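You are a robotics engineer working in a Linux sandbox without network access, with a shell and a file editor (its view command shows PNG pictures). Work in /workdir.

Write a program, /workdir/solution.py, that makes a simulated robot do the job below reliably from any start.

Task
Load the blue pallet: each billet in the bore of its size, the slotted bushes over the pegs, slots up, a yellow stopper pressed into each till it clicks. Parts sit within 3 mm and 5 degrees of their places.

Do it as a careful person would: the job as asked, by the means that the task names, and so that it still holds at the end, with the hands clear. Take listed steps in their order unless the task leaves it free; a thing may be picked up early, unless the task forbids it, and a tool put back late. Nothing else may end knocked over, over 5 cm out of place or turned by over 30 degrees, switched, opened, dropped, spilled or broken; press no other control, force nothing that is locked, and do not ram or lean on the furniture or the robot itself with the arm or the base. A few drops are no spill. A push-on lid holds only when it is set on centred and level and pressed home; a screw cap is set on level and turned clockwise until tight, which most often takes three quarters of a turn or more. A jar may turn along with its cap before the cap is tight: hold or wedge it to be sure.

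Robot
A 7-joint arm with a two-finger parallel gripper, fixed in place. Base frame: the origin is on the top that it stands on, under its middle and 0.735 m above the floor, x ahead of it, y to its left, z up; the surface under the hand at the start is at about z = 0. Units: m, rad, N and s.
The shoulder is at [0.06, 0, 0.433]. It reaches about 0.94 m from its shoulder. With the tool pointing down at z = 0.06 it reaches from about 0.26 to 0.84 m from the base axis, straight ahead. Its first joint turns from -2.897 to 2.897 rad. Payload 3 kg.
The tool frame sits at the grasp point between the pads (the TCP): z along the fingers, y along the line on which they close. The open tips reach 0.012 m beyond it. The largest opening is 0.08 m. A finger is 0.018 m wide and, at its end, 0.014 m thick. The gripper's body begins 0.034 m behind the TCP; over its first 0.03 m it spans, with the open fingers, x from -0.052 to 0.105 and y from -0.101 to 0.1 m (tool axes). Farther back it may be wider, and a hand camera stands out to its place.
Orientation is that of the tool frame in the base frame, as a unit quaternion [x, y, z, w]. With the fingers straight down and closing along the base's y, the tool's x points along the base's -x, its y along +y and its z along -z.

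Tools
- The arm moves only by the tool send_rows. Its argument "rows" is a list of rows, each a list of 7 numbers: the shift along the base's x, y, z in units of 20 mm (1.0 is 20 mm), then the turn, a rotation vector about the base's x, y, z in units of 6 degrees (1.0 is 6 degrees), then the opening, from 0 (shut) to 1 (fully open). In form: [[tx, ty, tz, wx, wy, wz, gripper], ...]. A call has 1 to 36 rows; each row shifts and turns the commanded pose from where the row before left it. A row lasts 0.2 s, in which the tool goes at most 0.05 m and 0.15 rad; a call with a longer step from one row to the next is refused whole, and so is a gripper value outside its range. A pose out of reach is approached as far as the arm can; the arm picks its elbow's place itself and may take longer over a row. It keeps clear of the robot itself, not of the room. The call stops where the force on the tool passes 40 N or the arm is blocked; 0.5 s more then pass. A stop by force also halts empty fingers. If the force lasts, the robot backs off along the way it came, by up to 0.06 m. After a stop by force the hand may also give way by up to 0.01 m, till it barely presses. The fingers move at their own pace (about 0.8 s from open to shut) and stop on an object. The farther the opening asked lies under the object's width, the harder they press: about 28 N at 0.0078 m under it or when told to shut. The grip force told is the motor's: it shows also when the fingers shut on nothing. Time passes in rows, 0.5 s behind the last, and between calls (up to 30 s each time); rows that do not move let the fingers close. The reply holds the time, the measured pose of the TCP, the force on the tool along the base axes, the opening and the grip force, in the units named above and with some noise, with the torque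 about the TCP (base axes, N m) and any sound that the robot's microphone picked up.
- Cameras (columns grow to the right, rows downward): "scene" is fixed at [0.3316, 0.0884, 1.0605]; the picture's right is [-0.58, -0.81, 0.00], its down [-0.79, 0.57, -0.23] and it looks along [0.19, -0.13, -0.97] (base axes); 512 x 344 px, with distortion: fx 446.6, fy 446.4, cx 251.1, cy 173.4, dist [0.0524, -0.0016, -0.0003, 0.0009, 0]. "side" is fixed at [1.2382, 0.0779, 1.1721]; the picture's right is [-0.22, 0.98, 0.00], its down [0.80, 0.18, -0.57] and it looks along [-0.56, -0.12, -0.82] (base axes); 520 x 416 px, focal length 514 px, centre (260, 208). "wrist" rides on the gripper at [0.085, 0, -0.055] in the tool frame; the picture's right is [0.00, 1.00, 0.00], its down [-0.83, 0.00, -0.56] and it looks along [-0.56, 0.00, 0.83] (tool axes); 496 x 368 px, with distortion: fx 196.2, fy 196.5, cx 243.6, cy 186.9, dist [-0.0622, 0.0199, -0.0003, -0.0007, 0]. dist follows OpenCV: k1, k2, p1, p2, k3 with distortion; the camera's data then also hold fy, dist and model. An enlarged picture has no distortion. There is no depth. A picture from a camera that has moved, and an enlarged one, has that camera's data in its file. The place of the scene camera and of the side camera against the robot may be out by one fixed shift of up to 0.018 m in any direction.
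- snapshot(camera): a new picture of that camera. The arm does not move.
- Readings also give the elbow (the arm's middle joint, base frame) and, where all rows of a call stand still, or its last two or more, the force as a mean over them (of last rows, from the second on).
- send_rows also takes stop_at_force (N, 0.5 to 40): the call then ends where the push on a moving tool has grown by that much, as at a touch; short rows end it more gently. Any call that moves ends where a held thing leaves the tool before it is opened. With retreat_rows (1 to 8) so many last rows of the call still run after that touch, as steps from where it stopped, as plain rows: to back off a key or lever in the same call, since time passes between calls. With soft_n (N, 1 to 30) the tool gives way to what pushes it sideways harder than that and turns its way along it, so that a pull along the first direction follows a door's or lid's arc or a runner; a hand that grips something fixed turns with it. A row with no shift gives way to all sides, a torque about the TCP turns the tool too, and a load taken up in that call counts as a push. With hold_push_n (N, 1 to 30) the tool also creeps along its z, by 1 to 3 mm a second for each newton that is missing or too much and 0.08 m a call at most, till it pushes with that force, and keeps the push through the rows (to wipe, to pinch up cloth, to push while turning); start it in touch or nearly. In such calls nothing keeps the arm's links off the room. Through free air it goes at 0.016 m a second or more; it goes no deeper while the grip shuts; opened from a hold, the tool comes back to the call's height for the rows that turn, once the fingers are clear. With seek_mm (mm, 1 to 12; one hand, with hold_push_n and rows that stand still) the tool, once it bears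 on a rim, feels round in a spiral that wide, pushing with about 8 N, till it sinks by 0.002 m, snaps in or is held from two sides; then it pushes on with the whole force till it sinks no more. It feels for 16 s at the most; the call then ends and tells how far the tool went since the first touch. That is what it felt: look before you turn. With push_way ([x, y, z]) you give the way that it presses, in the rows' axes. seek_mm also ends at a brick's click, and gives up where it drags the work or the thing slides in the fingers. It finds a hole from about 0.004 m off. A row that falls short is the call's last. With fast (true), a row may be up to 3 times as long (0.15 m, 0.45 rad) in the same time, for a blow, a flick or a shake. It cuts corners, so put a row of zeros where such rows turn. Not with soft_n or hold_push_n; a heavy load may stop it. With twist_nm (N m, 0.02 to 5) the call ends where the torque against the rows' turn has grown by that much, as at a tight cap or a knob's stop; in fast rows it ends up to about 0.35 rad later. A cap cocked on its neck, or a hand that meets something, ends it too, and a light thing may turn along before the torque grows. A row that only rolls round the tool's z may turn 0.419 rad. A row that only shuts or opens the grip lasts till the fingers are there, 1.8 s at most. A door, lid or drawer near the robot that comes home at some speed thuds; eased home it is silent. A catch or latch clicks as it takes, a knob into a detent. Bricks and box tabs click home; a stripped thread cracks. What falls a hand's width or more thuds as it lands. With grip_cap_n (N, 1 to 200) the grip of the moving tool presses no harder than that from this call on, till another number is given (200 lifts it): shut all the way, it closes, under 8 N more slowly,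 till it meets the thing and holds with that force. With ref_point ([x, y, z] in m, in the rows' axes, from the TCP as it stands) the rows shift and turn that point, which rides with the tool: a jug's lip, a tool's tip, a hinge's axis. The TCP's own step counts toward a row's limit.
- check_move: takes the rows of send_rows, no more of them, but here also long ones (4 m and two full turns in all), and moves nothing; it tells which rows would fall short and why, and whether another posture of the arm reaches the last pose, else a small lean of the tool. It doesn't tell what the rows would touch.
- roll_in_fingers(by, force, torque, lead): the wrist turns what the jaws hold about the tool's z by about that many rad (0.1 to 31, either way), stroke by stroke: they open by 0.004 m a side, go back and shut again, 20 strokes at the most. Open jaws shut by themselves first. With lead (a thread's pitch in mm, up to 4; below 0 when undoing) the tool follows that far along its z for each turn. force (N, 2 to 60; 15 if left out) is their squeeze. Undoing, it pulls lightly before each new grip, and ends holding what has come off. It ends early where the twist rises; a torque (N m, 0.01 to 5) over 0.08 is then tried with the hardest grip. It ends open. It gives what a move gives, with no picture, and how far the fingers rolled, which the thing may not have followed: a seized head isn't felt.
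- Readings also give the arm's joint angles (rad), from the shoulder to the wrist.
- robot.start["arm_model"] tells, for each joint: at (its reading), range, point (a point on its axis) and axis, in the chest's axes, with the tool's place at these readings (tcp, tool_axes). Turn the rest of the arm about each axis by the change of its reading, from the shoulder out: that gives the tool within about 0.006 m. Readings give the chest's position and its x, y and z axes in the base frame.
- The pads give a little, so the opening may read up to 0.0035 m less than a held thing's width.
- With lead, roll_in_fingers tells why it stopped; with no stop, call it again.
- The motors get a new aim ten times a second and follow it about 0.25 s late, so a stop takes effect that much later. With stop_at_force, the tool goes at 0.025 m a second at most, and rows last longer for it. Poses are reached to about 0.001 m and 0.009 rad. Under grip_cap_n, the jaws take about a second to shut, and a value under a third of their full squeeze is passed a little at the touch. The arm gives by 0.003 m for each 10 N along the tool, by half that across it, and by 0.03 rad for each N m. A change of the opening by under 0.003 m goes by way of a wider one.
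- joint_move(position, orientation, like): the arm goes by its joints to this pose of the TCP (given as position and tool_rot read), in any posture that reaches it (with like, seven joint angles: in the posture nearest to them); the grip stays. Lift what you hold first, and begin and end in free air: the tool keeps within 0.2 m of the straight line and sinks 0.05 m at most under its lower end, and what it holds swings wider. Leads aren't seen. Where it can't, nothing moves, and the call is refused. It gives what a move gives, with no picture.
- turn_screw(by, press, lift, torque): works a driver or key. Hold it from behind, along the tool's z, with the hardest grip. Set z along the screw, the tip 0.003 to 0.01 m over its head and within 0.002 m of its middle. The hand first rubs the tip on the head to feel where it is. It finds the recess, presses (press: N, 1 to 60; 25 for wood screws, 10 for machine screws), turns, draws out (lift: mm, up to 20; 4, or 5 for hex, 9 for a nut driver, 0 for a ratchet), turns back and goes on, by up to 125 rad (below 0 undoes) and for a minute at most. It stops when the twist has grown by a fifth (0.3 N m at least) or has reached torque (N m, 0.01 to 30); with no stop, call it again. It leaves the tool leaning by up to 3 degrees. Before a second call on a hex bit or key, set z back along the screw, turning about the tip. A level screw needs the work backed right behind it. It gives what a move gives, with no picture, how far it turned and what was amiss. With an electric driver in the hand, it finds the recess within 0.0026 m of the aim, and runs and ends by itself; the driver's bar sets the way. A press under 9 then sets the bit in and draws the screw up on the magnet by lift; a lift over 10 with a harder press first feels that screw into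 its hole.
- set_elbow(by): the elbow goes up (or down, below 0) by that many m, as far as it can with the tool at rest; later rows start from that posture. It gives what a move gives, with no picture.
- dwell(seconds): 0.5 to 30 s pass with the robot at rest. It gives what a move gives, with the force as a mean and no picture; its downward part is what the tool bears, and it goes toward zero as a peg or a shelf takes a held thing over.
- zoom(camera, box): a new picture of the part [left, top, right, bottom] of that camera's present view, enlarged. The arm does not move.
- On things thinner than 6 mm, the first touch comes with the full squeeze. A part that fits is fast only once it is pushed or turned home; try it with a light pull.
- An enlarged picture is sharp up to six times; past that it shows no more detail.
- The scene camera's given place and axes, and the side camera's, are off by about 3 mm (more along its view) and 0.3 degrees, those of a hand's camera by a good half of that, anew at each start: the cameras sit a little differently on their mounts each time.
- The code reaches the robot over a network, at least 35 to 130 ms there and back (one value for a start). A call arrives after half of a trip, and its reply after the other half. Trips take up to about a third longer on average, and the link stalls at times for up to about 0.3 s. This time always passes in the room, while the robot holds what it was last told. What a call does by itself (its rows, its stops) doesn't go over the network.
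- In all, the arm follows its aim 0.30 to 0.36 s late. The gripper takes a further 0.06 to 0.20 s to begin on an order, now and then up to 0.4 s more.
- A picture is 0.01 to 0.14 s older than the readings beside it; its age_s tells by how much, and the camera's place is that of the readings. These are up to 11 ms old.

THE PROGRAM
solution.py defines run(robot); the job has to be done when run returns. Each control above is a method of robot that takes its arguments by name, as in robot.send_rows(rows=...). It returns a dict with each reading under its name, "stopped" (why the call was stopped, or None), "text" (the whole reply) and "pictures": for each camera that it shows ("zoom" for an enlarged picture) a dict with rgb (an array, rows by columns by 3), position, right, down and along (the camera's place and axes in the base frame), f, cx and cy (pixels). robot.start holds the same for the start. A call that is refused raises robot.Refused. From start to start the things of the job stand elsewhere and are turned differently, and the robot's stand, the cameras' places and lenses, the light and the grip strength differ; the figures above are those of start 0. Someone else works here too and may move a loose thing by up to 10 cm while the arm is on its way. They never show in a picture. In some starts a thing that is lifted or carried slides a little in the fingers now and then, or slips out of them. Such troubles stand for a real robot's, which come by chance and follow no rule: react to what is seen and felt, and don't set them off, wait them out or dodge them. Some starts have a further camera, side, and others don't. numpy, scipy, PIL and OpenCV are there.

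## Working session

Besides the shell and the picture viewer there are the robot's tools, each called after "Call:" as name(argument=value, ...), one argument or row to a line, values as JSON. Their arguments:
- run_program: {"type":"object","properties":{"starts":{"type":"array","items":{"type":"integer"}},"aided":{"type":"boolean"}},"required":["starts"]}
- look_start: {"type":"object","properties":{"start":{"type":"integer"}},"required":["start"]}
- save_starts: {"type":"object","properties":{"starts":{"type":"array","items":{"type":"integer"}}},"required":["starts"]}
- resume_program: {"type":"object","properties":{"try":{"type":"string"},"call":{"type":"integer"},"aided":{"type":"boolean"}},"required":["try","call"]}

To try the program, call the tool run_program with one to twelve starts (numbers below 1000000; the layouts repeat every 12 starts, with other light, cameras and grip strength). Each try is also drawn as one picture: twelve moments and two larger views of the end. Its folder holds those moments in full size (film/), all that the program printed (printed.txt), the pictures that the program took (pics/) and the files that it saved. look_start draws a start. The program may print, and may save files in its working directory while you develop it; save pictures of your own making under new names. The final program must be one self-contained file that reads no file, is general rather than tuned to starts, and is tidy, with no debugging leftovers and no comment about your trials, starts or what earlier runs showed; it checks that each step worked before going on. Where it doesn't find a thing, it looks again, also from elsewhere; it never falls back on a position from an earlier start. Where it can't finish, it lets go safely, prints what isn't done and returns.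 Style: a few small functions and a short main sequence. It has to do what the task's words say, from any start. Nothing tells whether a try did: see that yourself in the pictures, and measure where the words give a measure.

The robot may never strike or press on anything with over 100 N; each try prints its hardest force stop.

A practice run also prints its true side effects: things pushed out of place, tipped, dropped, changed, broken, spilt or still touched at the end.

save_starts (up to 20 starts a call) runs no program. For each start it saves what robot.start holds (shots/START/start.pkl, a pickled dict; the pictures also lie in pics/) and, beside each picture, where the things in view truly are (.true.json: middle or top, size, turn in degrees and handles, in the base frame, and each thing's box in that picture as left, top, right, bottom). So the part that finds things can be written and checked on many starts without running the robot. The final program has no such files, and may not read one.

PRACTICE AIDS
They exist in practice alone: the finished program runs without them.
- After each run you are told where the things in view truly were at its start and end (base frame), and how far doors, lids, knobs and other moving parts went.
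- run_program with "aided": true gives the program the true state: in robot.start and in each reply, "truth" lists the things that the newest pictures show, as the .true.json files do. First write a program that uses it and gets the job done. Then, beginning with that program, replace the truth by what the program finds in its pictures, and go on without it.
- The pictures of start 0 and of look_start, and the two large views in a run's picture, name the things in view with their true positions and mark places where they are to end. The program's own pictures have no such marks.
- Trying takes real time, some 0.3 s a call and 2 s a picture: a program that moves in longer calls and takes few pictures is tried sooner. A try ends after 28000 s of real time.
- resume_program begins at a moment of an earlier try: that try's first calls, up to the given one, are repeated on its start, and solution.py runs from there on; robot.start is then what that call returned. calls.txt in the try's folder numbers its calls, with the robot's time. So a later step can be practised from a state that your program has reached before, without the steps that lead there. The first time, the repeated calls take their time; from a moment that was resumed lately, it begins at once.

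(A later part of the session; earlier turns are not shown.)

```bash
cd /workdir && cat dev/p2_vision.py
```

```text
# ---------------------------------------------------------------- vision

@dataclass
class View:
    """An undistorted picture with the camera's place and axes (right, down, along) and what hides the scene."""
    rgb: np.ndarray
    focal: float
    centre: np.ndarray
    eye: np.ndarray
    axes: np.ndarray
    blinds: list

    @cached_property
    def smooth(self):
        return cv2.GaussianBlur(self.rgb.astype(np.float32), (0, 0), 0.8)

    @cached_property
    def slopes(self):
        return [cv2.Sobel(self.smooth, cv2.CV_32F, *order, scale=1 / 8) for order in ((1, 0), (0, 1))]

    def project(self, points):
        local = (points - self.eye) @ self.axes
        return self.centre + self.focal * local[..., :2] / np.maximum(local[..., 2:], 1e-3)

    def shows(self, points, solids=()):
        pixels = self.project(points)
        inside = ((pixels > 2) & (pixels < np.array(self.rgb.shape[1::-1]) - 3)).all(-1)
        return inside & unhidden(points, self.eye, solids)

    def sample(self, image, points):
        """The values of an image at a two-dimensional array of points."""
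        return cv2.remap(image, self.project(points).astype(np.float32), None, cv2.INTER_LINEAR)


Edges = namedtuple("Edges", "points normals offsets support")


def trace(view, model, reach):
    """Look across each visible edge of a model for the picture's nearest edge that runs the same way."""
    edges, solids = model
    points, tangents = edges(view.eye)
    seen = view.shows(points, solids + view.blinds)
    points, tangents = points[seen], tangents[seen]
    if not len(points):
        return Edges(points, points, np.zeros(0), np.zeros(0))
    normals = np.cross(points - view.eye, tangents)
    normals /= np.linalg.norm(normals, axis=1, keepdims=True)
    way = view.project(points + 1e-4 * tangents) - view.project(points)
    wx, wy = (way / np.linalg.norm(way, axis=1, keepdims=True)).T[..., None, None]
    steps = np.linspace(-reach, reach, 21)
    gx, gy = (view.sample(g, points[:, None] + steps[:, None] * normals[:, None]) for g in view.slopes)
    across, along = ((gx * wy - gy * wx) ** 2).mean(-1), ((gx * wx + gy * wy) ** 2).mean(-1)
    match = (across - 3 * along) / (across + along + 2.0)
    best = (match * across ** 0.25 * (1 - 0.6 * (steps / reach) ** 2)).argmax(1)
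    return Edges(points, normals, steps[best], np.maximum(match[np.arange(len(best)), best], 0))


def support(views, model, reach=0.0008):
    """For each visible edge point of a model, from 0 to 1, how well the pictures bear it out."""
    return np.concatenate([trace(view, model, reach).support for view in views])


def robust_step(slopes, edges, reach, away, spread):
    """The change of the unknowns that best lays a model on the edges found; `away` is their distance from the guess."""
    slopes = np.vstack(slopes) * spread
    offsets, strength = (np.concatenate(column) for column in zip(*[(e.offsets, e.support) for e in edges]))
    step = np.zeros(len(spread))
    for _ in range(5):
        weight = strength ** 2 / (reach ** 2 + (4 * (offsets - slopes @ step)) ** 2)
        weighted = slopes.T * weight
        step = np.linalg.solve(weighted @ slopes + np.eye(len(spread)), weighted @ offsets - away / spread)
    return step * spread


def pose_slopes(edges, pose):
    """How far each edge moves across itself with each of the five numbers of a pose."""
    lever = np.cross(edges.points - pose[:3], edges.normals)
    return np.c_[edges.normals, lever[:, 2], lever @ axes_of(pose)[:, 1]]


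def fit(views, model_at, guess, spread, reaches):
    """Refine a pose; `spread` tells how far off each of its numbers may be."""
    pose, spread = guess, np.array(spread) + 1e-9
    for reach in reaches:
        edges = [trace(view, model_at(pose), reach) for view in views]
        pose = pose + robust_step([pose_slopes(e, pose) for e in edges], edges, reach, pose - guess, spread)
    return pose


class Grid:
    """A square of the bench, cut into cells."""

    def __init__(self, centre, half, cell):
        self.cell, self.corner = cell, np.asarray(centre[:2]) - half
        steps = np.arange(0, 2 * half, cell)
        self.xy = np.stack(np.meshgrid(steps, steps, indexing="ij"), -1) + self.corner

    def points(self, z):
        return np.dstack([self.xy, np.full(self.xy.shape[:2], z)])

    def cells(self, points):
        index = np.clip(np.rint((points[..., :2] - self.corner) / self.cell), 0, len(self.xy) - 1).astype(int)
        return index[..., 0], index[..., 1]

    def peaks(self, score, count, apart):
        """The cells of the highest local maxima."""
        found = np.argwhere(score == ndimage.maximum_filter(score, int(2 * apart / self.cell)))
        return [tuple(cell) for cell in found[np.argsort(-score[tuple(found.T)])[:count]]]


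def hue_share(rgb, low, high, saturation):
    """1 where a colour is saturated and its hue, in degrees, lies in a range, else 0."""
    hsv = cv2.cvtColor(rgb, cv2.COLOR_RGB2HSV)
    return ((hsv[..., 0] > low) & (hsv[..., 0] < high) & (hsv[..., 1] > saturation)).astype(np.float32)


def find_pallet(view, filled=()):
    """The pose of the pallet: the blue patch of its size whose edges fit best. None if none fits."""
    grid = Grid((0.3, 0), 0.9, 0.004)
    blue = hue_share(view.sample(view.smooth, grid.points(PLATE[2])), 195, 250, 0.2)
    window = Grid((0, 0), 0.18, grid.cell)
    yaws, scores = np.radians(np.arange(0, 180, 5)), []
    for yaw in yaws:
        beyond = (np.abs(window.points(0) @ axes_of((0, 0, 0, yaw, 0))) - PLATE)[..., :2].max(-1)
        inside, around = beyond < 0, (beyond > 0.004) & (beyond < 0.024)
        scores.append(cv2.filter2D(blue, -1, inside / inside.sum() - around / around.sum()))
    scores, best, best_quality = np.array(scores), None, 0.45
    for cell in grid.peaks(scores.max(0), 3, 0.08):
        for turn in (0, np.pi):
            guess = np.r_[grid.xy[cell], 0, yaws[scores[:, cell[0], cell[1]].argmax()] + turn, 0]
            pose = fit([view], lambda p: pallet_model(p, filled), guess, (0.01, 0.01, 0.01, 0.1, 0),
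                       (0.008, 0.006, 0.004, 0.003, 0.002))
            held = support([view], pallet_model(pose, filled), 0.0015)
            if len(held) > 300 and scores.max(0)[cell] > 0.5 and held.mean() > best_quality:
                best, best_quality = pose, held.mean()
    return best


def calibrate(views, pallet):
    """Fit the pallet together with the camera's shift and turn on its mount; the views are corrected in place."""
    spread = np.array([0.02, 0.02, 0.003, 0.1, 1e-9] + [0.002] * 3 + [0.003] * 3)
    total = np.zeros(len(spread))
    for reach in (0.005, 0.003, 0.002, 0.0015, 0.001, 0.001, 0.001):
        pose = pallet + total[:5]
        edges = [trace(view, pallet_model(pose, ()), reach) for view in views]
        slopes = [np.c_[pose_slopes(e, pose), -e.normals @ v.axes, np.cross(e.normals, e.points - v.eye) @ v.axes]
                  for e, v in zip(edges, views)]
        step = robust_step(slopes, edges, reach, total, spread)
        total += step
        for view in views:
            view.eye, view.axes = nudged(view.eye, view.axes, step[5:])
    return pallet + total[:5], total[5:]


def nudged(place, axes, change):
    """A frame after a small shift and turn along its own axes."""
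    return place + axes @ change[:3], axes @ Rotation.from_rotvec(change[3:]).as_matrix()


def edge_field(views, grid, z):
    """The directions of the edges that the views agree on at a height, as doubled angles."""
    points = grid.points(z)
    total, count = np.zeros((2, *points.shape[:2]), np.float32), np.zeros(points.shape[:2], np.float32)
    for view in views:
        flat, seen = view.sample(view.smooth, points), view.shows(points)
        gy, gx = (cv2.Sobel(flat, cv2.CV_32F, *order, scale=1 / 8) for order in ((1, 0), (0, 1)))
        xx, yy, xy = (gx * gx).mean(-1), (gy * gy).mean(-1), (gx * gy).mean(-1)
        total += seen * np.array([xx - yy, 2 * xy]) / (xx + yy + 6.0)
        count += seen
    return total / np.maximum(count, 1.5)


def match_curve(directions, grid, points, tangents):
    """For each cell, how well a level curve round it lies on the edges of an edge field."""
    window, doubled = Grid((0, 0), 30 * grid.cell, grid.cell), (tangents[:, 0] + 1j * tangents[:, 1]) ** 2
    kernel = np.zeros((61, 61), complex)
    np.add.at(kernel, window.cells(points), -doubled / np.abs(doubled) / len(doubled))
    return cv2.filter2D(directions[0], -1, kernel.real) + cv2.filter2D(directions[1], -1, kernel.imag)


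def outline(part, eye, z):
    """The edges of a part that show from a point, as they fall on a level plane, round the part's middle."""
    points, tangents = part_edges(part, eye)
    seen = unhidden(points, eye, part_solids(part))
    rays, tangents = points[seen] - eye, tangents[seen]
    return eye + rays * (z - eye[2]) / rays[:, 2:] - middle(part), tangents - rays * tangents[:, 2:] / rays[:, 2:]


def standing_guesses(views, pallet, kinds):
    """Upright parts anywhere on the bench whose widest rim shows in the views."""
    grid = Grid(pallet, 0.55, 0.0015)
    fields = {top: edge_field(views, grid, pallet[2] + top) for top in {max(kind.stack)[2] for kind in kinds}}
    for kind in kinds:
        radius, _, top = max(kind.stack)
        for cell in grid.peaks(match_curve(fields[top], grid, *ring(radius, 0)), 24, 0.012):
            if level_at(pallet, grid.xy[cell]) == pallet[2]:
                yield rested(kind, (*grid.xy[cell], pallet[2]), 0, 0)


def resting_guesses(views, point, kind):
    """Poses in which a part might rest on a level surface near a point of it, by its outline in each view."""
    grid = Grid(point, 0.07, 0.0015)
    for tilt in kind.rests:
        first = rested(kind, point, 0, tilt)
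        yaws, z = np.radians(np.arange(0, 360 if lies(first) else 1, 12)), middle(first)[2]
        fields = [edge_field([view], grid, z) for view in views]
        scores = np.array([sum(match_curve(directions, grid, *outline(rested(kind, point, yaw, tilt), view.eye, z))
                               for view, directions in zip(views, fields)) for yaw in yaws])
        for cell in grid.peaks(scores.max(0), 4, 0.004):
            for turn in (0, np.pi) if lies(first) else (0,):
                yield rested(kind, (*grid.xy[cell], point[2]), yaws[scores[:, cell[0], cell[1]].argmax()] + turn, tilt)


def surface_colours(views, part, others, circles):
    """For each view, the colours on circles (radius, height) of a part's surface where they show."""
    points = joined([ring(radius, UP * z) for radius, z in circles], part.pose)[0]
    shown = [(view, points[view.shows(points, part_solids(part) + others + view.blinds)]) for view in views]
    return [view.sample(view.smooth, seen[None]) for view, seen in shown if len(seen) > 8]


def looks_right(views, part, others):
    """A stopper is yellow. The other parts are bare metal with no label, and only a bush has an open end."""
    radius, _, top = part.kind.stack[-1]
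    if part.kind is STOPPER:
        colours = surface_colours(views, part, others, ((0.004, top), (0.01, 0.012), (0.005, 0), (0.009, 0.005)))
        return bool(colours) and np.median([hue_share(c, 30, 65, 0.4).mean() for c in colours]) > 0.6
    sides = surface_colours(views, part, others, [(radius, z) for z in np.linspace(0.1, 0.9, 9) * top])
    ends = surface_colours(views, part, others, [(share * radius, z) for share in (0.4, 0.75) for z in (0, top)])
    if sides and np.median([hue_share(c, 30, 65, 0.55).mean() for c in sides]) > 0.06:
        return False
    if lies(part) or not ends:
        return True
    return (np.median([c.mean(-1).std() / (c.mean() + 1) for c in ends]) > 0.15) == (part.kind is BUSH)


Sighting = namedtuple("Sighting", "part support evidence")


def refine(views, part, others, reaches, rise=0.0):
    """Fit a part where it rests. The evidence, unlike the mean support, grows with each edge that is seen."""
    views = [view for view in views if view.shows(middle(part))]
    if not views:
        return Sighting(part, 0, 0)
    spread = (0.005, 0.005, rise, 0.2 * lies(part), 0)
    part = Part(part.kind, fit(views, lambda p: part_model(Part(part.kind, p), others), part.pose, spread, reaches))
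    held = support(views, part_model(part, others))
    if len(held) < 25 or not looks_right(views, part, others):
        return Sighting(part, 0, 0)
    return Sighting(part, held.mean(), (held - 0.4).sum() / len(views) ** 0.5)


def best_parts(sightings, wanted, known, least):
    """The clearest sightings, as many of each kind as are wanted and no two things in one place."""
    wanted, parts = list(wanted), []
    for part, held, _ in sorted(sightings, key=lambda sighting: -sighting.evidence):
        apart = all(np.linalg.norm(middle(part) - middle(other)) > 0.021 for other in parts + known)
        if held > least and apart and part.kind in wanted:
            wanted.remove(part.kind)
            parts.append(part)
    return parts


def backdrop(view):
    """1 on the wide, even areas of a picture, which are bench or floor, and 0 on the things in front of them."""
    slope = np.hypot(*view.slopes).max(-1) / (view.smooth.mean(-1) + 20)
    labels, _ = ndimage.label(ndimage.binary_erosion(slope < 3.5 * np.median(slope), border_value=1))
    wide = np.bincount(labels.ravel()) > 0.05 * labels.size
    return ndimage.binary_dilation(wide[labels] & (labels > 0), iterations=2).astype(np.float32)


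def clutter_heights(views, grid, floor):
    """How high things may stand on each cell: up to where some view sees the backdrop past them."""
    heights, covered = np.full(grid.xy.shape[:2], floor), True
    backdrops = [backdrop(view) for view in views]
    for z in floor + np.arange(0.01, 0.2, 0.01):
        covered &= np.max([view.sample(b, grid.points(z)) for view, b in zip(views, backdrops)], 0) < 0.5
        heights[covered] = z + 0.005
    return heights
```

```bash
cd /workdir && cat dev/p3_plan.py
```

```text
# ---------------------------------------------------------------- planning

STANDOFF = 0.06  # the hand comes in along its own axis from this far
TRAVEL_HEIGHT = 0.16  # of the empty hand
CLEARANCE = 0.02  # under a carried part
PICK_MARGIN, DROP_MARGIN = 0.016, 0.009  # by how much the fingers stand wider than the part
REGRIP_COST = 2.5
YAWS = np.radians(np.arange(-90, 181, 15))  # from the azimuth
TILTS = np.radians([0, 10, 20, 30, 36, 42, 50, 58, 65])
SHALLOWS = (0, 0.003, 0.006, 0.008)  # how far the TCP may stay short of a fallen part's axis
ROBOT_FOOT = [Solid(np.zeros(3), np.eye(3), np.array([-0.15, -0.22, 0.06]), np.array([0.15, 0.22, 0.1]), False),
              Solid(SHOULDER * (1, 1, 0), np.eye(3), np.array([-0.093, -0.093, 0.1]), np.array([0.093, 0.093, 0.6]), True)]
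WRIST_UNDERSIDE = ring(0.04, -0.06 * UP)[0][::5]

Grip = namedtuple("Grip", "place turn width")  # the tool in the frame of the part; turn is in yaw and tilt
Plan = namedtuple("Plan", "cost part grip source target seat")  # a part goes from pose to pose, maybe into a seat


@dataclass
class Bench:
    """What is known of the bench."""
    pallet: np.ndarray
    grid: Grid
    ground: list  # places where something was seen to stand on the bench
    filled: list = field(default_factory=list)  # seats
    parts: list = field(default_factory=list)  # the loose ones
    clutter: np.ndarray = None  # the heights of all other things
    fixtures: np.ndarray = None  # the same, at a time when no part was missing
    snags: list = field(default_factory=list)  # poses of the tool that have given trouble

    def solids(self):
        return [solid for part in self.parts for solid in part_solids(part)] + pallet_model(self.pallet, self.filled)[1]

    def without(self, part):
        return replace(self, parts=[other for other in self.parts if other is not part])

    def open_seats(self):
        """The seats that can take a part now; a stopper's has to wait for its bush."""
        return [seat for index, seat in enumerate(SEATS) if seat not in self.filled
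                and (seat.kind is not STOPPER or SEATS[index - len(COLUMNS)] in self.filled)]

    def missing(self):
        """The kinds of the parts that are neither loaded nor found."""
        kinds = [seat.kind for seat in SEATS if seat not in self.filled]
        for part in self.parts:
            kinds.remove(part.kind)
        return kinds

    def heights(self):
        heights = self.clutter
        for solid in self.solids() + ROBOT_FOOT:
            enter, leave = ray_span(solid, self.grid.points(1), -UP)
            heights = np.where(enter < leave, np.maximum(heights, 1 - enter), heights)
        return heights

    def over_ground(self, points):
        return Delaunay(self.ground).find_simplex(points[..., :2]) >= 0


def tool_on(part_pose, grip):
    return wrapped(placed(part_pose, grip.place) + np.r_[0, 0, 0, grip.turn])


def part_in(tool_pose, grip):
    return placed(tool_pose - np.r_[0, 0, 0, grip.turn], -grip.place)


def raised(pose):
    return lifted(pose, max(TRAVEL_HEIGHT - pose[2], 0))


def arm_lines(pose):
    """The level way from the shoulder to a pose, the tool's axis, and the middle of the wrist."""
    ahead, along = axes_of((0, 0, 0, azimuth(pose), 0))[:, 0], tool_axes(pose)[:, 2]
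    outward = (along @ ahead) * UP - along[2] * ahead
    return ahead, along, pose[:3] - 0.207 * along - 0.088 * outward / np.linalg.norm(outward)


def strain(pose):
    """Near 0 in the middle of the arm's range, and over 1 where the elbow or the wrist can't give the pose."""
    ahead, along, wrist = arm_lines(pose)
    wrist = wrist - SHOULDER
    span = np.linalg.norm(wrist)
    corner = np.arccos(np.clip((span ** 2 + 0.3928 ** 2 - 0.3266 ** 2) / (2 * span * 0.3928), -1, 1))
    bend = np.arctan2(-along[2], along @ ahead) + np.arctan2(wrist[2], wrist @ ahead) - corner - 0.21
    roll = pose[3] - azimuth(pose) - np.pi / 4
    return max(abs(span - 0.47) / 0.245, abs(bend - 1.3) / 1.75, abs(roll) / 2.62, abs(pose[4]) / 1.35)


@lru_cache
def hand_points(opening, sweep):
    """Points on the faces of the hand as it comes in along its axis, in the tool frame."""
    points = []
    for low, high in hand_boxes(opening):
        low = low - UP * sweep
        steps = [np.linspace(a, b, int((b - a) / 0.008) + 2) for a, b in zip(low, high)]
        lattice = np.stack(np.meshgrid(*steps), -1).reshape(-1, 3)
        points.append(lattice[((lattice == low) | (lattice == high)).any(1)])
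    return np.vstack(points)


def arm_points(pose, tool_points):
    """Points of the tool frame at a pose, together with the underside of the wrist."""
    return np.vstack([pose[:3] + tool_points @ tool_axes(pose).T, arm_lines(pose)[2] + WRIST_UNDERSIDE])


def pose_cost(bench, pose, opening, solids):
    """Infinite where the hand can't be; else it grows as the hand comes near things or the end of its reach."""
    if strain(pose) > 1:
        return np.inf
    points = arm_points(pose, hand_points(opening, STANDOFF))
    points = points[points[:, 2] < max(0.14, pose[2] + 0.05)]
    gaps = [points[:, 2].min() - bench.pallet[2]]
    for solid in solids:
        gaps.append(distance(solid, points).min())
        if min(gaps) < 0.002:
            return np.inf
    worst = max(strain(p) for p in (pose, backed(pose, STANDOFF), raised(backed(pose, STANDOFF))))
    buried = (bench.clutter[bench.grid.cells(points)] + 0.004 - points[:, 2]).max()
    snags = sum(np.linalg.norm((pose - snag) / (0.03, 0.03, 0.03, 0.5, 0.3)) < 1 for snag in bench.snags)
    tight = sum(max(1 - gap / 0.012, 0) ** 2 for gap in gaps)
    return 2 * tight + max(buried, 0) / 0.01 + 15 * max(worst - 0.9, 0) + 4 * snags if worst < 1 else np.inf


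def stances(part):
    """The poses that all describe a part as it rests, for it is round and a billet's ends are alike."""
    yaw, tilt = part.pose[3:]
    if lies(part):
        angles = [(yaw, tilt), (yaw + np.pi, -tilt)] + [(yaw + np.pi, tilt), (yaw, -tilt)] * (part.kind in BILLETS)
    else:
        angles = [(azimuth(part.pose) + turn, either) for turn in YAWS for either in ((0,) if upright(part) else (np.pi, -np.pi))]
    return [placed(np.r_[middle(part), pair], -UP * part.kind.stack[-1][2] / 2) for pair in angles]


def upright_grips(kind):
    """Ever more tilted grips, deep and shallow, in which the fingertips end at the same height of the part."""
    for tilt in TILTS:
        along = np.array([np.sin(tilt), 0, np.cos(tilt)])
        for shallow in (0, 0.006) if tilt > 0.5 else (0,):
            height = kind.tip + (0.012 - shallow) * along[2] + 0.009 * along[0]
            yield 3 * tilt ** 2 + 100 * shallow, Grip(UP * height + shallow * along, (0, tilt), 2 * kind.stack[-1][0])


def righting_grips(kind):
    """Grips across a part's widest place from all round, in which the wrist can stand it up; clear of the palm."""
    radius, length = max(kind.stack)[0], kind.stack[-1][2]
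    for shallow, hold, tilt in product(SHALLOWS, kind.holds, np.radians(np.arange(-180, 180, 4))):
        along = np.array([np.sin(tilt), 0, np.cos(tilt)])
        if max(-hold * along[2], (length - hold) * along[2]) + radius * abs(along[0]) - shallow < 0.031:
            yield 150 * shallow, Grip(UP * hold + shallow * along, (0, tilt), 2 * radius)


def shifting_grips(part):
    """Grips that only serve to move a lying part: by its ends or, as a stopper is so stubby, from any side."""
    length, rest = part.kind.stack[-1][2], part.pose[4]
    yaws = np.radians(np.arange(15, 360, 15) if part.kind is STOPPER else (90, 270))
    for shallow, yaw, tilt in product(SHALLOWS, yaws, (0, 0.35, 0.7)):
        along = tool_axes((0, 0, 0, yaw, tilt))[:, 2] @ axes_of((0, 0, 0, 0, rest))
        yield 150 * shallow + 1, Grip(UP * length / 2 - shallow * along, (yaw, tilt - rest), length)


def grips(part):
    if upright(part):
        return upright_grips(part.kind)
    return [*righting_grips(part.kind), *(shifting_grips(part) if lies(part) else ())]


def serves(plan, goal, seat):
    """Whether a pick suits a goal: a seat takes only an upright part, and a shifting grip can't tilt one."""
    if seat:
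        return upright(plan.part) and plan.grip.turn[1] <= goal.kind.lean
    return not plan.grip.turn[0] or np.isclose(abs(goal.pose[4]), abs(plan.part.pose[4]))


def best_stances(bench, part, margin):
    """A function of a grip and a liked yaw of the tool that gives the cost and the pose of a part's best stance."""
    solids = [solid for solid in bench.solids() if np.linalg.norm(solid.origin - part.pose[:3]) < 0.3] + ROBOT_FOOT
    poses = stances(part)

    def best_stance(grip, liked):
        tools = [tool_on(pose, grip) for pose in poses]
        costs = [pose_cost(bench, tool, grip.width + margin, solids) + 0.08 * abs(tool[3] - liked) for tool in tools]
        return min(costs), poses[np.argmin(costs)]

    return best_stance


def picks(bench, part):
    """The ways to pick a part up, as plans that have no target yet, the cheapest first."""
    best_stance, plans = best_stances(bench.without(part), part, PICK_MARGIN), []
    for cost, grip in grips(part):
        pick_cost, source = best_stance(grip, azimuth(part.pose))
        plans.append(Plan(cost + pick_cost, part, grip, source, None, None))
    return sorted(plans, key=lambda plan: plan.cost)


def best_plan(bench, plans, goal, seat, bound):
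    """The cheapest way, under a bound, to bring a part to a goal after one of its picks; None if there is none."""
    best, best_stance = None, best_stances(bench.without(plans[0].part), goal, DROP_MARGIN)
    for plan in plans:
        if plan.cost < bound and serves(plan, goal, seat):
            drop_cost, target = best_stance(plan.grip, tool_on(plan.source, plan.grip)[3])
            if plan.cost + drop_cost < bound:
                bound = plan.cost + drop_cost
                best = plan._replace(cost=bound, target=target, seat=seat)
    return best


def free_spots(bench):
    """The roomiest places in easy reach that lie well inside the area where there is known to be bench."""
    grid, floor = bench.grid, bench.pallet[2]
    room, inside = (ndimage.distance_transform_edt(free) * grid.cell
                    for free in (bench.heights() < floor + 0.02, bench.over_ground(grid.xy)))
    radius = np.linalg.norm(grid.xy - SHOULDER[:2], axis=-1)
    score = (np.minimum(room, 0.11) + np.minimum(inside, 0.03) - 0.2 * np.abs(radius - 0.45) + 1) * (inside > 0)
    return [np.r_[grid.xy[cell], floor] for cell in grid.peaks(score, 4, 0.03) if room[cell] > 0.025 and inside[cell]]


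def plan_for(bench, part, seat, spots, bound, staged=False):
    """The first move, at the cost of all, of the cheapest way to seat a part, with changes of grip at free spots."""
    plans, others = picks(bench, part), bench.without(part)
    best = best_plan(bench, plans, Part(part.kind, placed(bench.pallet, seat.place)), seat, bound)
    for tilt in [tilt for tilt in part.kind.rests if tilt < abs(part.pose[4]) + (-0.1 if staged else 0.1)]:
        for spot, turn in product(spots, (-2.2, -3.1, -1.3, 0.5, -0.4, 1.4) if tilt else (0,)):
            limit, rest = (best.cost if best else bound) - REGRIP_COST, rested(part.kind, spot, azimuth(spot) + turn, tilt)
            plan = best_plan(bench, plans, rest, None, limit)
            onward = plan and plan_for(others, rest, seat, [spot], limit - plan.cost, staged=True)
            if onward:
                best = plan._replace(cost=plan.cost + onward.cost + REGRIP_COST)
            if best and tilt:
                return best
    return best


def next_plan(bench, seat):
    """The best move towards filling a seat, with any of the parts that belong there; None if there is none."""
    best = None
    for part in sorted([part for part in bench.parts if part.kind is seat.kind], key=lambda part: abs(part.pose[4])):
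        best = plan_for(bench, part, seat, free_spots(bench.without(part)), best.cost if best else 60) or best
    return best


def routes(start, goal, pace):
    """Ways between two poses: straight or bowed, and with the turn made evenly, early or late."""
    change = goal - start
    share = np.linspace(0, 1, int(np.linalg.norm(change[:2]) / pace + np.linalg.norm(change[3:]) / 0.3) + 3)[:, None]
    across = np.cross(UP, change[:3]) / (np.linalg.norm(change[:2]) + 1e-9)
    for bow in (0, 0.06, -0.06, 0.13, -0.13):
        for turn in (share, 1 - (1 - share) ** 3, share ** 3):
            yield np.c_[start[:3] + share * change[:3] + bow * np.sin(np.pi * share) * across, start[3:] + turn * change[3:]]


def best_route(bench, start, goal, opening, load=np.zeros((0, 3))):
    """A way in reach that clears all things. A load is kept low and over the bench, so that it can't fall far."""
    tops, body = ndimage.maximum_filter(bench.heights(), 7) + CLEARANCE, np.vstack([hand_points(opening, 0), load])
    found = []
    for poses in routes(start, goal, 0.02 if len(load) else 0.04):
        for pose in poses:
            points = arm_points(pose, body)
            pose[2] += (tops[bench.grid.cells(points)] - points[:, 2]).max()
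        poses[:, 2] = np.maximum(ndimage.maximum_filter1d(poses[:, 2], 3), 0 if len(load) else TRAVEL_HEIGHT)
        length = np.linalg.norm(np.diff(poses[:, :2], axis=0), axis=1).sum() + 0.1
        risk = (poses[:, 2] + 0.1 * ~bench.over_ground(poses) * bool(len(load))).mean()
        found.append((length * risk + max(max(map(strain, poses)), 0.95), len(found), poses))
    return [*min(found)[2], goal]
```

```bash
cd /workdir && cat dev/p4_arm.py dev/p5_job.py
```

```text
# ---------------------------------------------------------------- the arm

FULL_OPENING = 0.08


class Surprise(Exception):
    """Something isn't as it was expected; the bench has to be looked over again."""


class Snag(Surprise):
    """The hand didn't get to where it should."""


def camera_axes(picture):
    return Rotation.from_matrix(np.c_[picture["right"], picture["down"], picture["along"]]).as_matrix()


def view_of(picture, eye, axes, blinds):
    return View(picture["rgb"], picture["f"], np.array([picture["cx"], picture["cy"]]) - 0.5, eye, axes, blinds)


class Arm:
    """The robot with its latest readings, the opening that is asked for and the hand camera's mount."""

    def __init__(self, robot):
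        self.robot, self.now, self.opening, self.clicked = robot, robot.start, FULL_OPENING, False
        self.mount = CAMERA_PLACE, self.axes().T @ camera_axes(robot.start["pictures"]["wrist"])

    def axes(self):
        return Rotation.from_quat(self.now["tool_rot"]).as_matrix()

    def pose(self):
        axes = self.axes()
        return wrapped(np.r_[self.now["position"], np.arctan2(-axes[0, 1], axes[1, 1]), np.arctan2(axes[2, 0], -axes[2, 2])])

    def holds(self):
        return self.opening == 0 and self.now["width"] > 0.005

    def send(self, rows, **options):
        """Run rows of a shift and a turn; gives why they were stopped, or None."""
        held = self.holds()
        self.now = self.robot.send_rows(rows=[[*map(float, row), self.opening / FULL_OPENING] for row in rows], **options)
        self.clicked |= "snap" in str(self.now.get("heard"))
        if held and self.opening == 0 and (not self.holds() or "left the tool" in str(self.now["stopped"])):
            raise Surprise("the part has slipped out of the fingers")
        return self.now["stopped"]

    def move(self, path, pace=0.045, **options):
        """Go through poses on straight lines, by at most `pace` a row; gives why it stopped short, or None."""
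        poses = [self.pose()]
        for goal in path:
            change = goal - poses[-1]
            count = int(max(np.linalg.norm(change[:3]) / pace, np.linalg.norm(change[3:]) / 0.12)) + 1
            poses += list(np.linspace(poses[-1], goal, count + 1)[1:])
        poses = poses[1:] + poses[-1:]
        for first in range(0, len(poses), 36):
            frames = [(self.pose()[:3], self.axes())] + [(p[:3], tool_axes(p)) for p in poses[first:first + 36]]
            rows = [np.r_[(b - a) / 0.02, Rotation.from_matrix(to @ fro.T).as_rotvec(degrees=True) / 6]
                    for (a, fro), (b, to) in zip(frames, frames[1:])]
            if self.send(rows, **options):
                return self.now["stopped"]
        return None

    def go(self, path, within=0.015, **options):
        """Move, and make sure that the end of the path is reached."""
        stopped, miss = self.move(path, **options), np.abs(self.pose() - path[-1])
        if miss[:3].max() > within or miss[3:].max() > 0.08:
            raise Snag(stopped or "a pose was not reached")

    def rise(self, height):
        """Go straight up to a height, and come in from the end of the arm's reach if need be."""
        pose = lifted(self.pose(), max(height - self.pose()[2], 0))
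        path = [raised(self.pose()), pose]
        if strain(pose) > 0.9:
            path[1] = np.r_[placed((*SHOULDER[:2], pose[2], azimuth(pose), 0), (0.48, 0, 0))[:3], pose[3], 0]
        self.move(path)

    def mend_posture(self):
        """Bring the elbow back over the line from the shoulder to the hand when it has drifted off it."""
        if abs(self.now["joint angles"][2]) > 0.6:
            self.rise(0.3)
            heading, yaw = azimuth(self.pose()), self.pose()[3]
            with suppress(self.robot.Refused):
                self.now = self.robot.joint_move(position=self.now["position"], orientation=self.now["tool_rot"],
                                                 like=[heading, 0.3, 0, 2.2, 0, 0.6, heading - yaw])

    def set_opening(self, opening):
        self.opening = opening
        self.send(np.zeros((1, 6)))

    def look(self, point, half_angle):
        """An enlarged picture of the hand camera round a point."""
        place, axes, lens = self.pose()[:3], self.axes(), self.robot.start["pictures"]["wrist"]
        eye, eye_axes = place + axes @ self.mount[0], axes @ self.mount[1]
        local, size = (point - eye) @ eye_axes, np.array(lens["rgb"].shape[1::-1])
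        half = np.minimum(lens["f"] * half_angle / size[0], 0.5) * size
        centre = np.clip((lens["cx"], lens["cy"]) + lens["f"] * local[:2] / local[2], half, size - half)
        box = np.rint([centre - half, centre + half]).astype(int).ravel().tolist()
        picture = self.robot.zoom(camera="wrist", box=box)["pictures"]["zoom"]
        blinds = [Solid(place, axes, low, high, False) for low, high in hand_boxes(self.now["width"])[:7]]
        return view_of(picture, eye, eye_axes, blinds)

    def look_from(self, station, point=None, half_angle=0.8):
        """Take the camera to a pose high over the bench, and picture a point or all that lies before the fingers."""
        pose = np.r_[station[:3] - tool_axes(station) @ CAMERA_PLACE, station[3:]]
        if self.pose()[2] < pose[2] - 0.05:
            self.rise(pose[2])
        self.go([pose])
        return self.look(station[:3] + tool_axes(station) @ SIGHT_LINE if point is None else point, half_angle)

    def overview(self):
        size = self.robot.start["pictures"]["scene"]["rgb"].shape[1::-1]
        picture = self.robot.zoom(camera="scene", box=[0, 0, *size])["pictures"]["zoom"]
        return view_of(picture, np.array(picture["position"]), camera_axes(picture), [])


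# ---------------------------------------------------------------- looking over the bench

SURVEY_HEIGHT = 0.42
SURVEY_LINE = ((0.24, 0.35), (0.38, 0.35), (0.52, 0.3), (0.62, 0.05))  # the camera's radius and tilt
SURVEY_SIDES = ((0.1, -0.1), (0.2, 0, -0.2), (0.3, 0.1, -0.1, -0.3))  # wider each time that a part is missed
COARSE, FINE = (0.003, 0.002, 0.001), (0.004, 0.002, 0.001, 0.0007)  # how far edges are sought, round by round


def survey_stations(heading, sides):
    """Poses of the camera to and fro over the bench."""
    return [placed((*SHOULDER[:2], SURVEY_HEIGHT, heading, 0), (min(radius, np.sqrt(0.63 ** 2 - side ** 2)), side, 0), tilt)
            for index, side in enumerate(sides) for radius, tilt in SURVEY_LINE[::(-1) ** index]]


def pallet_views(arm, pallet):
    aims = [np.r_[pallet[:3] + UP * PLATE[2], azimuth(pallet) + yaw, tilt]
            for yaw, tilt in ((2.9, 0.15), (1.5, 0), (-1.3, 0), (0, 0.35))]
    return [arm.look_from(np.r_[aim[:3] - 0.27 * tool_axes(aim) @ SIGHT_LINE, aim[3:]]) for aim in aims]


def search_pallet(arm):
    """Find the pallet with the fixed camera, else by taking the hand camera round."""
    pallet = find_pallet(arm.overview())
    for heading in (0, -0.7, 0.7, -1.4, 1.4):
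        if pallet is None:
            pallet = find_pallet(arm.look_from(survey_stations(heading, [0])[1]))
    if pallet is None:
        raise Surprise("the pallet is not to be seen")
    return pallet


def first_look(arm):
    """Find the pallet and calibrate the hand camera on it."""
    arm.rise(0.35)
    views = pallet_views(arm, search_pallet(arm))
    pallet = find_pallet(views[-1])
    if pallet is None:
        raise Surprise("the pallet has gone")
    pallet, error = calibrate(views, pallet)
    if min(support([view], pallet_model(pallet, [])).mean() for view in views) < 0.6:
        raise Surprise("the pictures of the pallet don't agree")
    arm.mount = nudged(*arm.mount, error)
    return Bench(pallet, Grid(pallet, 0.55, 0.004), [placed(pallet, PLATE * (x, y, 0))[:2] for x in (-1, 1) for y in (-1, 1)])


def track_pallet(bench, views):
    """Correct the pallet's pose, as it is loose; tells whether it was near enough to its last place for that."""
    pose = fit(views, lambda p: pallet_model(p, bench.filled), bench.pallet, (0.005, 0.005, 0.0005, 0.03, 0), FINE)
    held = support(views, pallet_model(pose, bench.filled))
    if len(held) < 60 or held.mean() < 0.5:
        return False
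    bench.pallet = pose
    return True


def regain_pallet(bench, views):
    """Track the pallet, and seek it in one view after the other if it has been moved."""
    for view in views:
        if track_pallet(bench, views):
            return
        found = find_pallet(view, bench.filled)
        if found is not None:
            bench.pallet = np.r_[found[:2], bench.pallet[2], found[3:]]
    raise Surprise("the pallet is not to be seen")


def clutter_beside_parts(bench, heights):
    floor = bench.pallet[2]
    gaps = np.min([distance(solid, bench.grid.points(floor + 0.01)) for solid in bench.solids()], 0)
    return np.where(gaps < 0.012, floor, heights)


def suspects(bench):
    """Where to look for a missing part: at small things that are new, then on the pallet, then at old ones."""
    floor = bench.pallet[2]
    weights = (bench.clutter > floor) * np.where(ndimage.maximum_filter(bench.fixtures, 3) > floor, 0.5, 1)
    score = ndimage.gaussian_filter(weights, 1.5) - ndimage.gaussian_filter(weights, 8)
    places = [(score[cell], np.r_[bench.grid.xy[cell], floor]) for cell in bench.grid.peaks(score, 6, 0.03)]
    places += [(0.45, placed(bench.pallet, PLATE * (x, 0, 1))[:3]) for x in (-0.5, 0.5)]
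    return [point for _, point in sorted(places, key=lambda place: -place[0])]


def seat_sighting(views, bench, seat, kind):
    """A part of some kind that stands in a seat, however far it is in."""
    others = pallet_model(bench.pallet, [other for other in bench.filled if other != seat])[1]
    guesses = [Part(kind, lifted(placed(bench.pallet, seat.place), rise)) for rise in np.arange(0, seat.depth, 0.004)]
    return max((refine(views, guess, others, FINE[1:], rise=0.004) for guess in guesses), key=lambda found: found.evidence)


def inspect(bench, views, point):
    """The missing parts that close views of a place show, in whatever way they rest there."""
    kinds, others = list(dict.fromkeys(bench.missing())), bench.solids()
    sightings = [refine(views, guess, others, COARSE) for kind in kinds for guess in resting_guesses(views, point, kind)
                 if abs(level_at(bench.pallet, middle(guess)) - point[2]) < 0.01]
    sightings += [seat_sighting(views, bench, seat, kind) for seat in bench.open_seats() for kind in kinds]
    known = bench.parts + [part for part in pallet_parts(bench.pallet, bench.filled) if part.kind is not PEG]
    return best_parts(sightings, bench.missing(), known, 0.58)


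def survey(arm, bench, sides):
    """Picture the bench from above, and find the pallet, the loose parts and the heights of all else."""
    stations = survey_stations(azimuth(bench.pallet), sides)
    views = [arm.look_from(station) for station in stations]
    regain_pallet(bench, views)
    first, known, bench.parts = bench.fixtures is None, bench.parts, []
    others, heights = bench.solids(), clutter_heights(views, bench.grid, bench.pallet[2])
    guesses = standing_guesses(views, bench.pallet, list(dict.fromkeys(bench.missing())))
    sightings = [refine(views, guess, others, COARSE) for guess in guesses]
    bench.parts = [part for part in best_parts(sightings, bench.missing(), [], 0.6)
                   if first or any(np.linalg.norm(part.pose - turned(old.pose, 0)) < 0.005 for old in known)]
    bench.clutter = clutter_beside_parts(bench, heights)
    bench.fixtures = bench.clutter if first else bench.fixtures
    for point in suspects(bench):
        clear = [station for station, view in zip(stations, views) if view.shows(point, view.blinds)]
        if bench.missing() and clear:
            nearest = sorted(clear, key=lambda station: np.linalg.norm(station[:3] - point))[:3]
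            bench.parts += inspect(bench, [arm.look_from(station, point, 0.25) for station in nearest], point)
    bench.parts += best_parts(sightings, bench.missing(), bench.parts, 0.6)
    bench.clutter = clutter_beside_parts(bench, heights)
    bench.ground += [part.pose[:2] for part in bench.parts]


def take_stock(arm, bench):
    """Survey the bench, more widely each time, until no part is missing."""
    for sides in SURVEY_SIDES:
        arm.mend_posture()
        survey(arm, bench, sides)
        if not bench.missing():
            bench.fixtures = bench.clutter
            return


def is_home(views, bench, seat, within):
    part, held, _ = seat_sighting(views, bench, seat, seat.kind)
    return held > 0.45 and part.pose[2] - placed(bench.pallet, seat.place)[2] < within


def check_pallet(arm, bench):
    """Look at the pallet from four sides; only the seats whose parts are seen to be home count as filled."""
    views = pallet_views(arm, bench.pallet)
    regain_pallet(bench, views)
    bench.filled = [seat for seat in bench.filled if is_home(views, bench, seat, 0.0025)]


# ---------------------------------------------------------------- handling

def pick(arm, bench, plan):
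    """Look at a part from close by and grip it where it is now; gives that pose of it."""
    part, grip = Part(plan.part.kind, plan.source), plan.grip
    arm.mend_posture()
    arm.opening = grip.width + PICK_MARGIN
    arm.go(best_route(bench, arm.pose(), backed(tool_on(part.pose, grip), STANDOFF), arm.opening))
    sighting = refine([arm.look(middle(part), 0.45)], part, bench.solids(), FINE)
    if sighting.support < (0.5 if lies(part) else 0.6):
        raise Surprise(f"the {part.kind.name} is no longer where it was")
    pose = tool_on(sighting.part.pose, grip)
    arm.go([backed(pose, STANDOFF - 0.01), pose], within=0.003, pace=0.01, soft_n=20, stop_at_force=6)
    arm.set_opening(0)
    if abs(arm.now["width"] + 0.001 - grip.width) > 0.003:
        raise Snag(f"the fingers missed the {part.kind.name}")
    return sighting.part.pose


def carry(arm, bench, kind, grip, target):
    """Take the held part off its place and bring it to a pose."""
    pose = arm.pose()
    part = Part(kind, part_in(pose, grip))
    load = (part_edges(part, pose[:3])[0] - pose[:3]) @ tool_axes(pose)
    clear = lifted(pose, 0.004)
    if level_at(bench.pallet, middle(part)) == bench.pallet[2]:
        clear = backed(clear, CLEARANCE - 0.004)
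    arm.go([clear, *best_route(bench, clear, tool_on(target, grip), grip.width, load)], pace=0.025)


def held_part(arm, view, kind, grip):
    """The part as it sits in the fingers now, for it may have slid."""
    expected, found = part_in(arm.pose(), grip), []
    for slide in (0, 0.004, 0.008, 0.012):
        pose = fit([view], lambda p: part_model(Part(kind, p)), lifted(expected, -slide),
                   (0.002, 0.002, 0.004, 0, 0.06), COARSE + (0.0005, 0.0005))
        found.append((support([view], part_model(Part(kind, pose)), 0.0005).mean(), pose))
    held, pose = max(found, key=lambda pair: pair[0])
    return Part(kind, pose if held > 0.4 else expected)


def aim(arm, bench, plan):
    """Hover over the target, measure the grip and the seat in one picture and line up; gives the plan anew."""
    kind, seat, target, height = plan.part.kind, plan.seat, plan.target, plan.seat.depth if plan.seat else 0
    carry(arm, bench, kind, plan.grip, lifted(target, height + CLEARANCE))
    view = arm.look(target[:3] + UP * (height + CLEARANCE), 0.6)
    part, pose = held_part(arm, view, kind, plan.grip), arm.pose()
    grip = plan.grip._replace(place=(pose[:3] - part.pose[:3]) @ axes_of(part.pose), turn=pose[3:] - part.pose[3:])
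    if seat:
        view.blinds += part_solids(part)
        if not track_pallet(bench, [view]):
            raise Surprise("the pallet is no longer where it was")
        target = turned(placed(bench.pallet, seat.place), target[3])
    arm.go([tool_on(lifted(target, height + 0.004), grip)], within=0.005, pace=0.005, soft_n=20, stop_at_force=6)
    return plan._replace(grip=grip, target=target)


def lower(arm, plan):
    """Lower the held part until it bears. Press a stopper till it clicks, and feel for the hole if a part sticks."""
    def stuck():
        return part_in(arm.pose(), plan.grip)[2] - plan.target[2] > 0.007

    snaps, arm.clicked = bool(plan.seat) and plan.part.kind is STOPPER, False
    arm.move([tool_on(lifted(plan.target, -0.008), plan.grip)], pace=0.003, soft_n=5, stop_at_force=15 if snaps else 7)
    if plan.seat and (not arm.clicked if snaps else stuck()):
        arm.send(np.zeros((5, 6)), hold_push_n=25 if snaps else 10, seek_mm=4, push_way=[0, 0, -1])
    if stuck() and not arm.clicked:
        raise Snag(f"the {plan.part.kind.name} doesn't go down")


def let_go(arm):
    arm.set_opening(min(max(arm.now["width"] + DROP_MARGIN, arm.opening), FULL_OPENING))
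    arm.move([backed(arm.pose(), STANDOFF)], pace=0.015)


def deliver(arm, bench, plan):
    """Bring the held part to its target, unless it already stands in it, and let go of it there."""
    if not plan.seat or np.linalg.norm(part_in(arm.pose(), plan.grip)[:2] - plan.target[:2]) > 0.003:
        plan = aim(arm, bench, plan)
    lower(arm, plan)
    let_go(arm)
    if not plan.seat:
        bench.parts.append(Part(plan.part.kind, plan.target))
        return
    view = arm.look(plan.target[:3] + UP * 0.03, 0.6)
    bench.filled.append(plan.seat)
    track_pallet(bench, [view])
    if not is_home([view], bench, plan.seat, 0.004):
        bench.filled.remove(plan.seat)
        raise Surprise(f"the {plan.part.kind.name} isn't home")


def carry_out(arm, bench, plan):
    """Pick and place a part. If it can't be placed it is put back, and a pose that gave trouble is noted."""
    bench.parts, source = bench.without(plan.part).parts, None
    try:
        source = pick(arm, bench, plan)
        deliver(arm, bench, plan)
    except Surprise as surprise:
        if isinstance(surprise, Snag):
            bench.snags.append(tool_on(plan.source if source is None else plan.target, plan.grip))
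        if source is not None and arm.holds():
            deliver(arm, bench, plan._replace(target=source, seat=None))
        raise


def load_pallet(arm, bench):
    """Fill the seats in their order, passing over any for which there is no part or no way."""
    for seat in SEATS:
        for _ in range(6):
            plan = seat in bench.open_seats() and next_plan(bench, seat)
            if not plan:
                break
            carry_out(arm, bench, plan)


def free_hand(arm):
    """Set down whatever is still held, let go and draw back."""
    with suppress(Surprise):
        if arm.holds():
            arm.move([lifted(arm.pose(), -arm.pose()[2])], pace=0.005, stop_at_force=5)
    let_go(arm)
    arm.rise(TRAVEL_HEIGHT)


def run(robot):
    arm, bench, patience = Arm(robot), None, 15
    while patience > 0 and (bench is None or bench.open_seats()):
        try:
            bench = bench or first_look(arm)
            take_stock(arm, bench)
            load_pallet(arm, bench)
            check_pallet(arm, bench)
            patience -= 5
        except (Surprise, robot.Refused) as surprise:
            print(f"Looking again: {surprise}")
            free_hand(arm)
            patience -= 1
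    undone = [seat.kind.name for seat in SEATS if bench is None or seat not in bench.filled]
    print(f"Not loaded: {', '.join(undone)}" if undone else "The pallet is loaded.")
```

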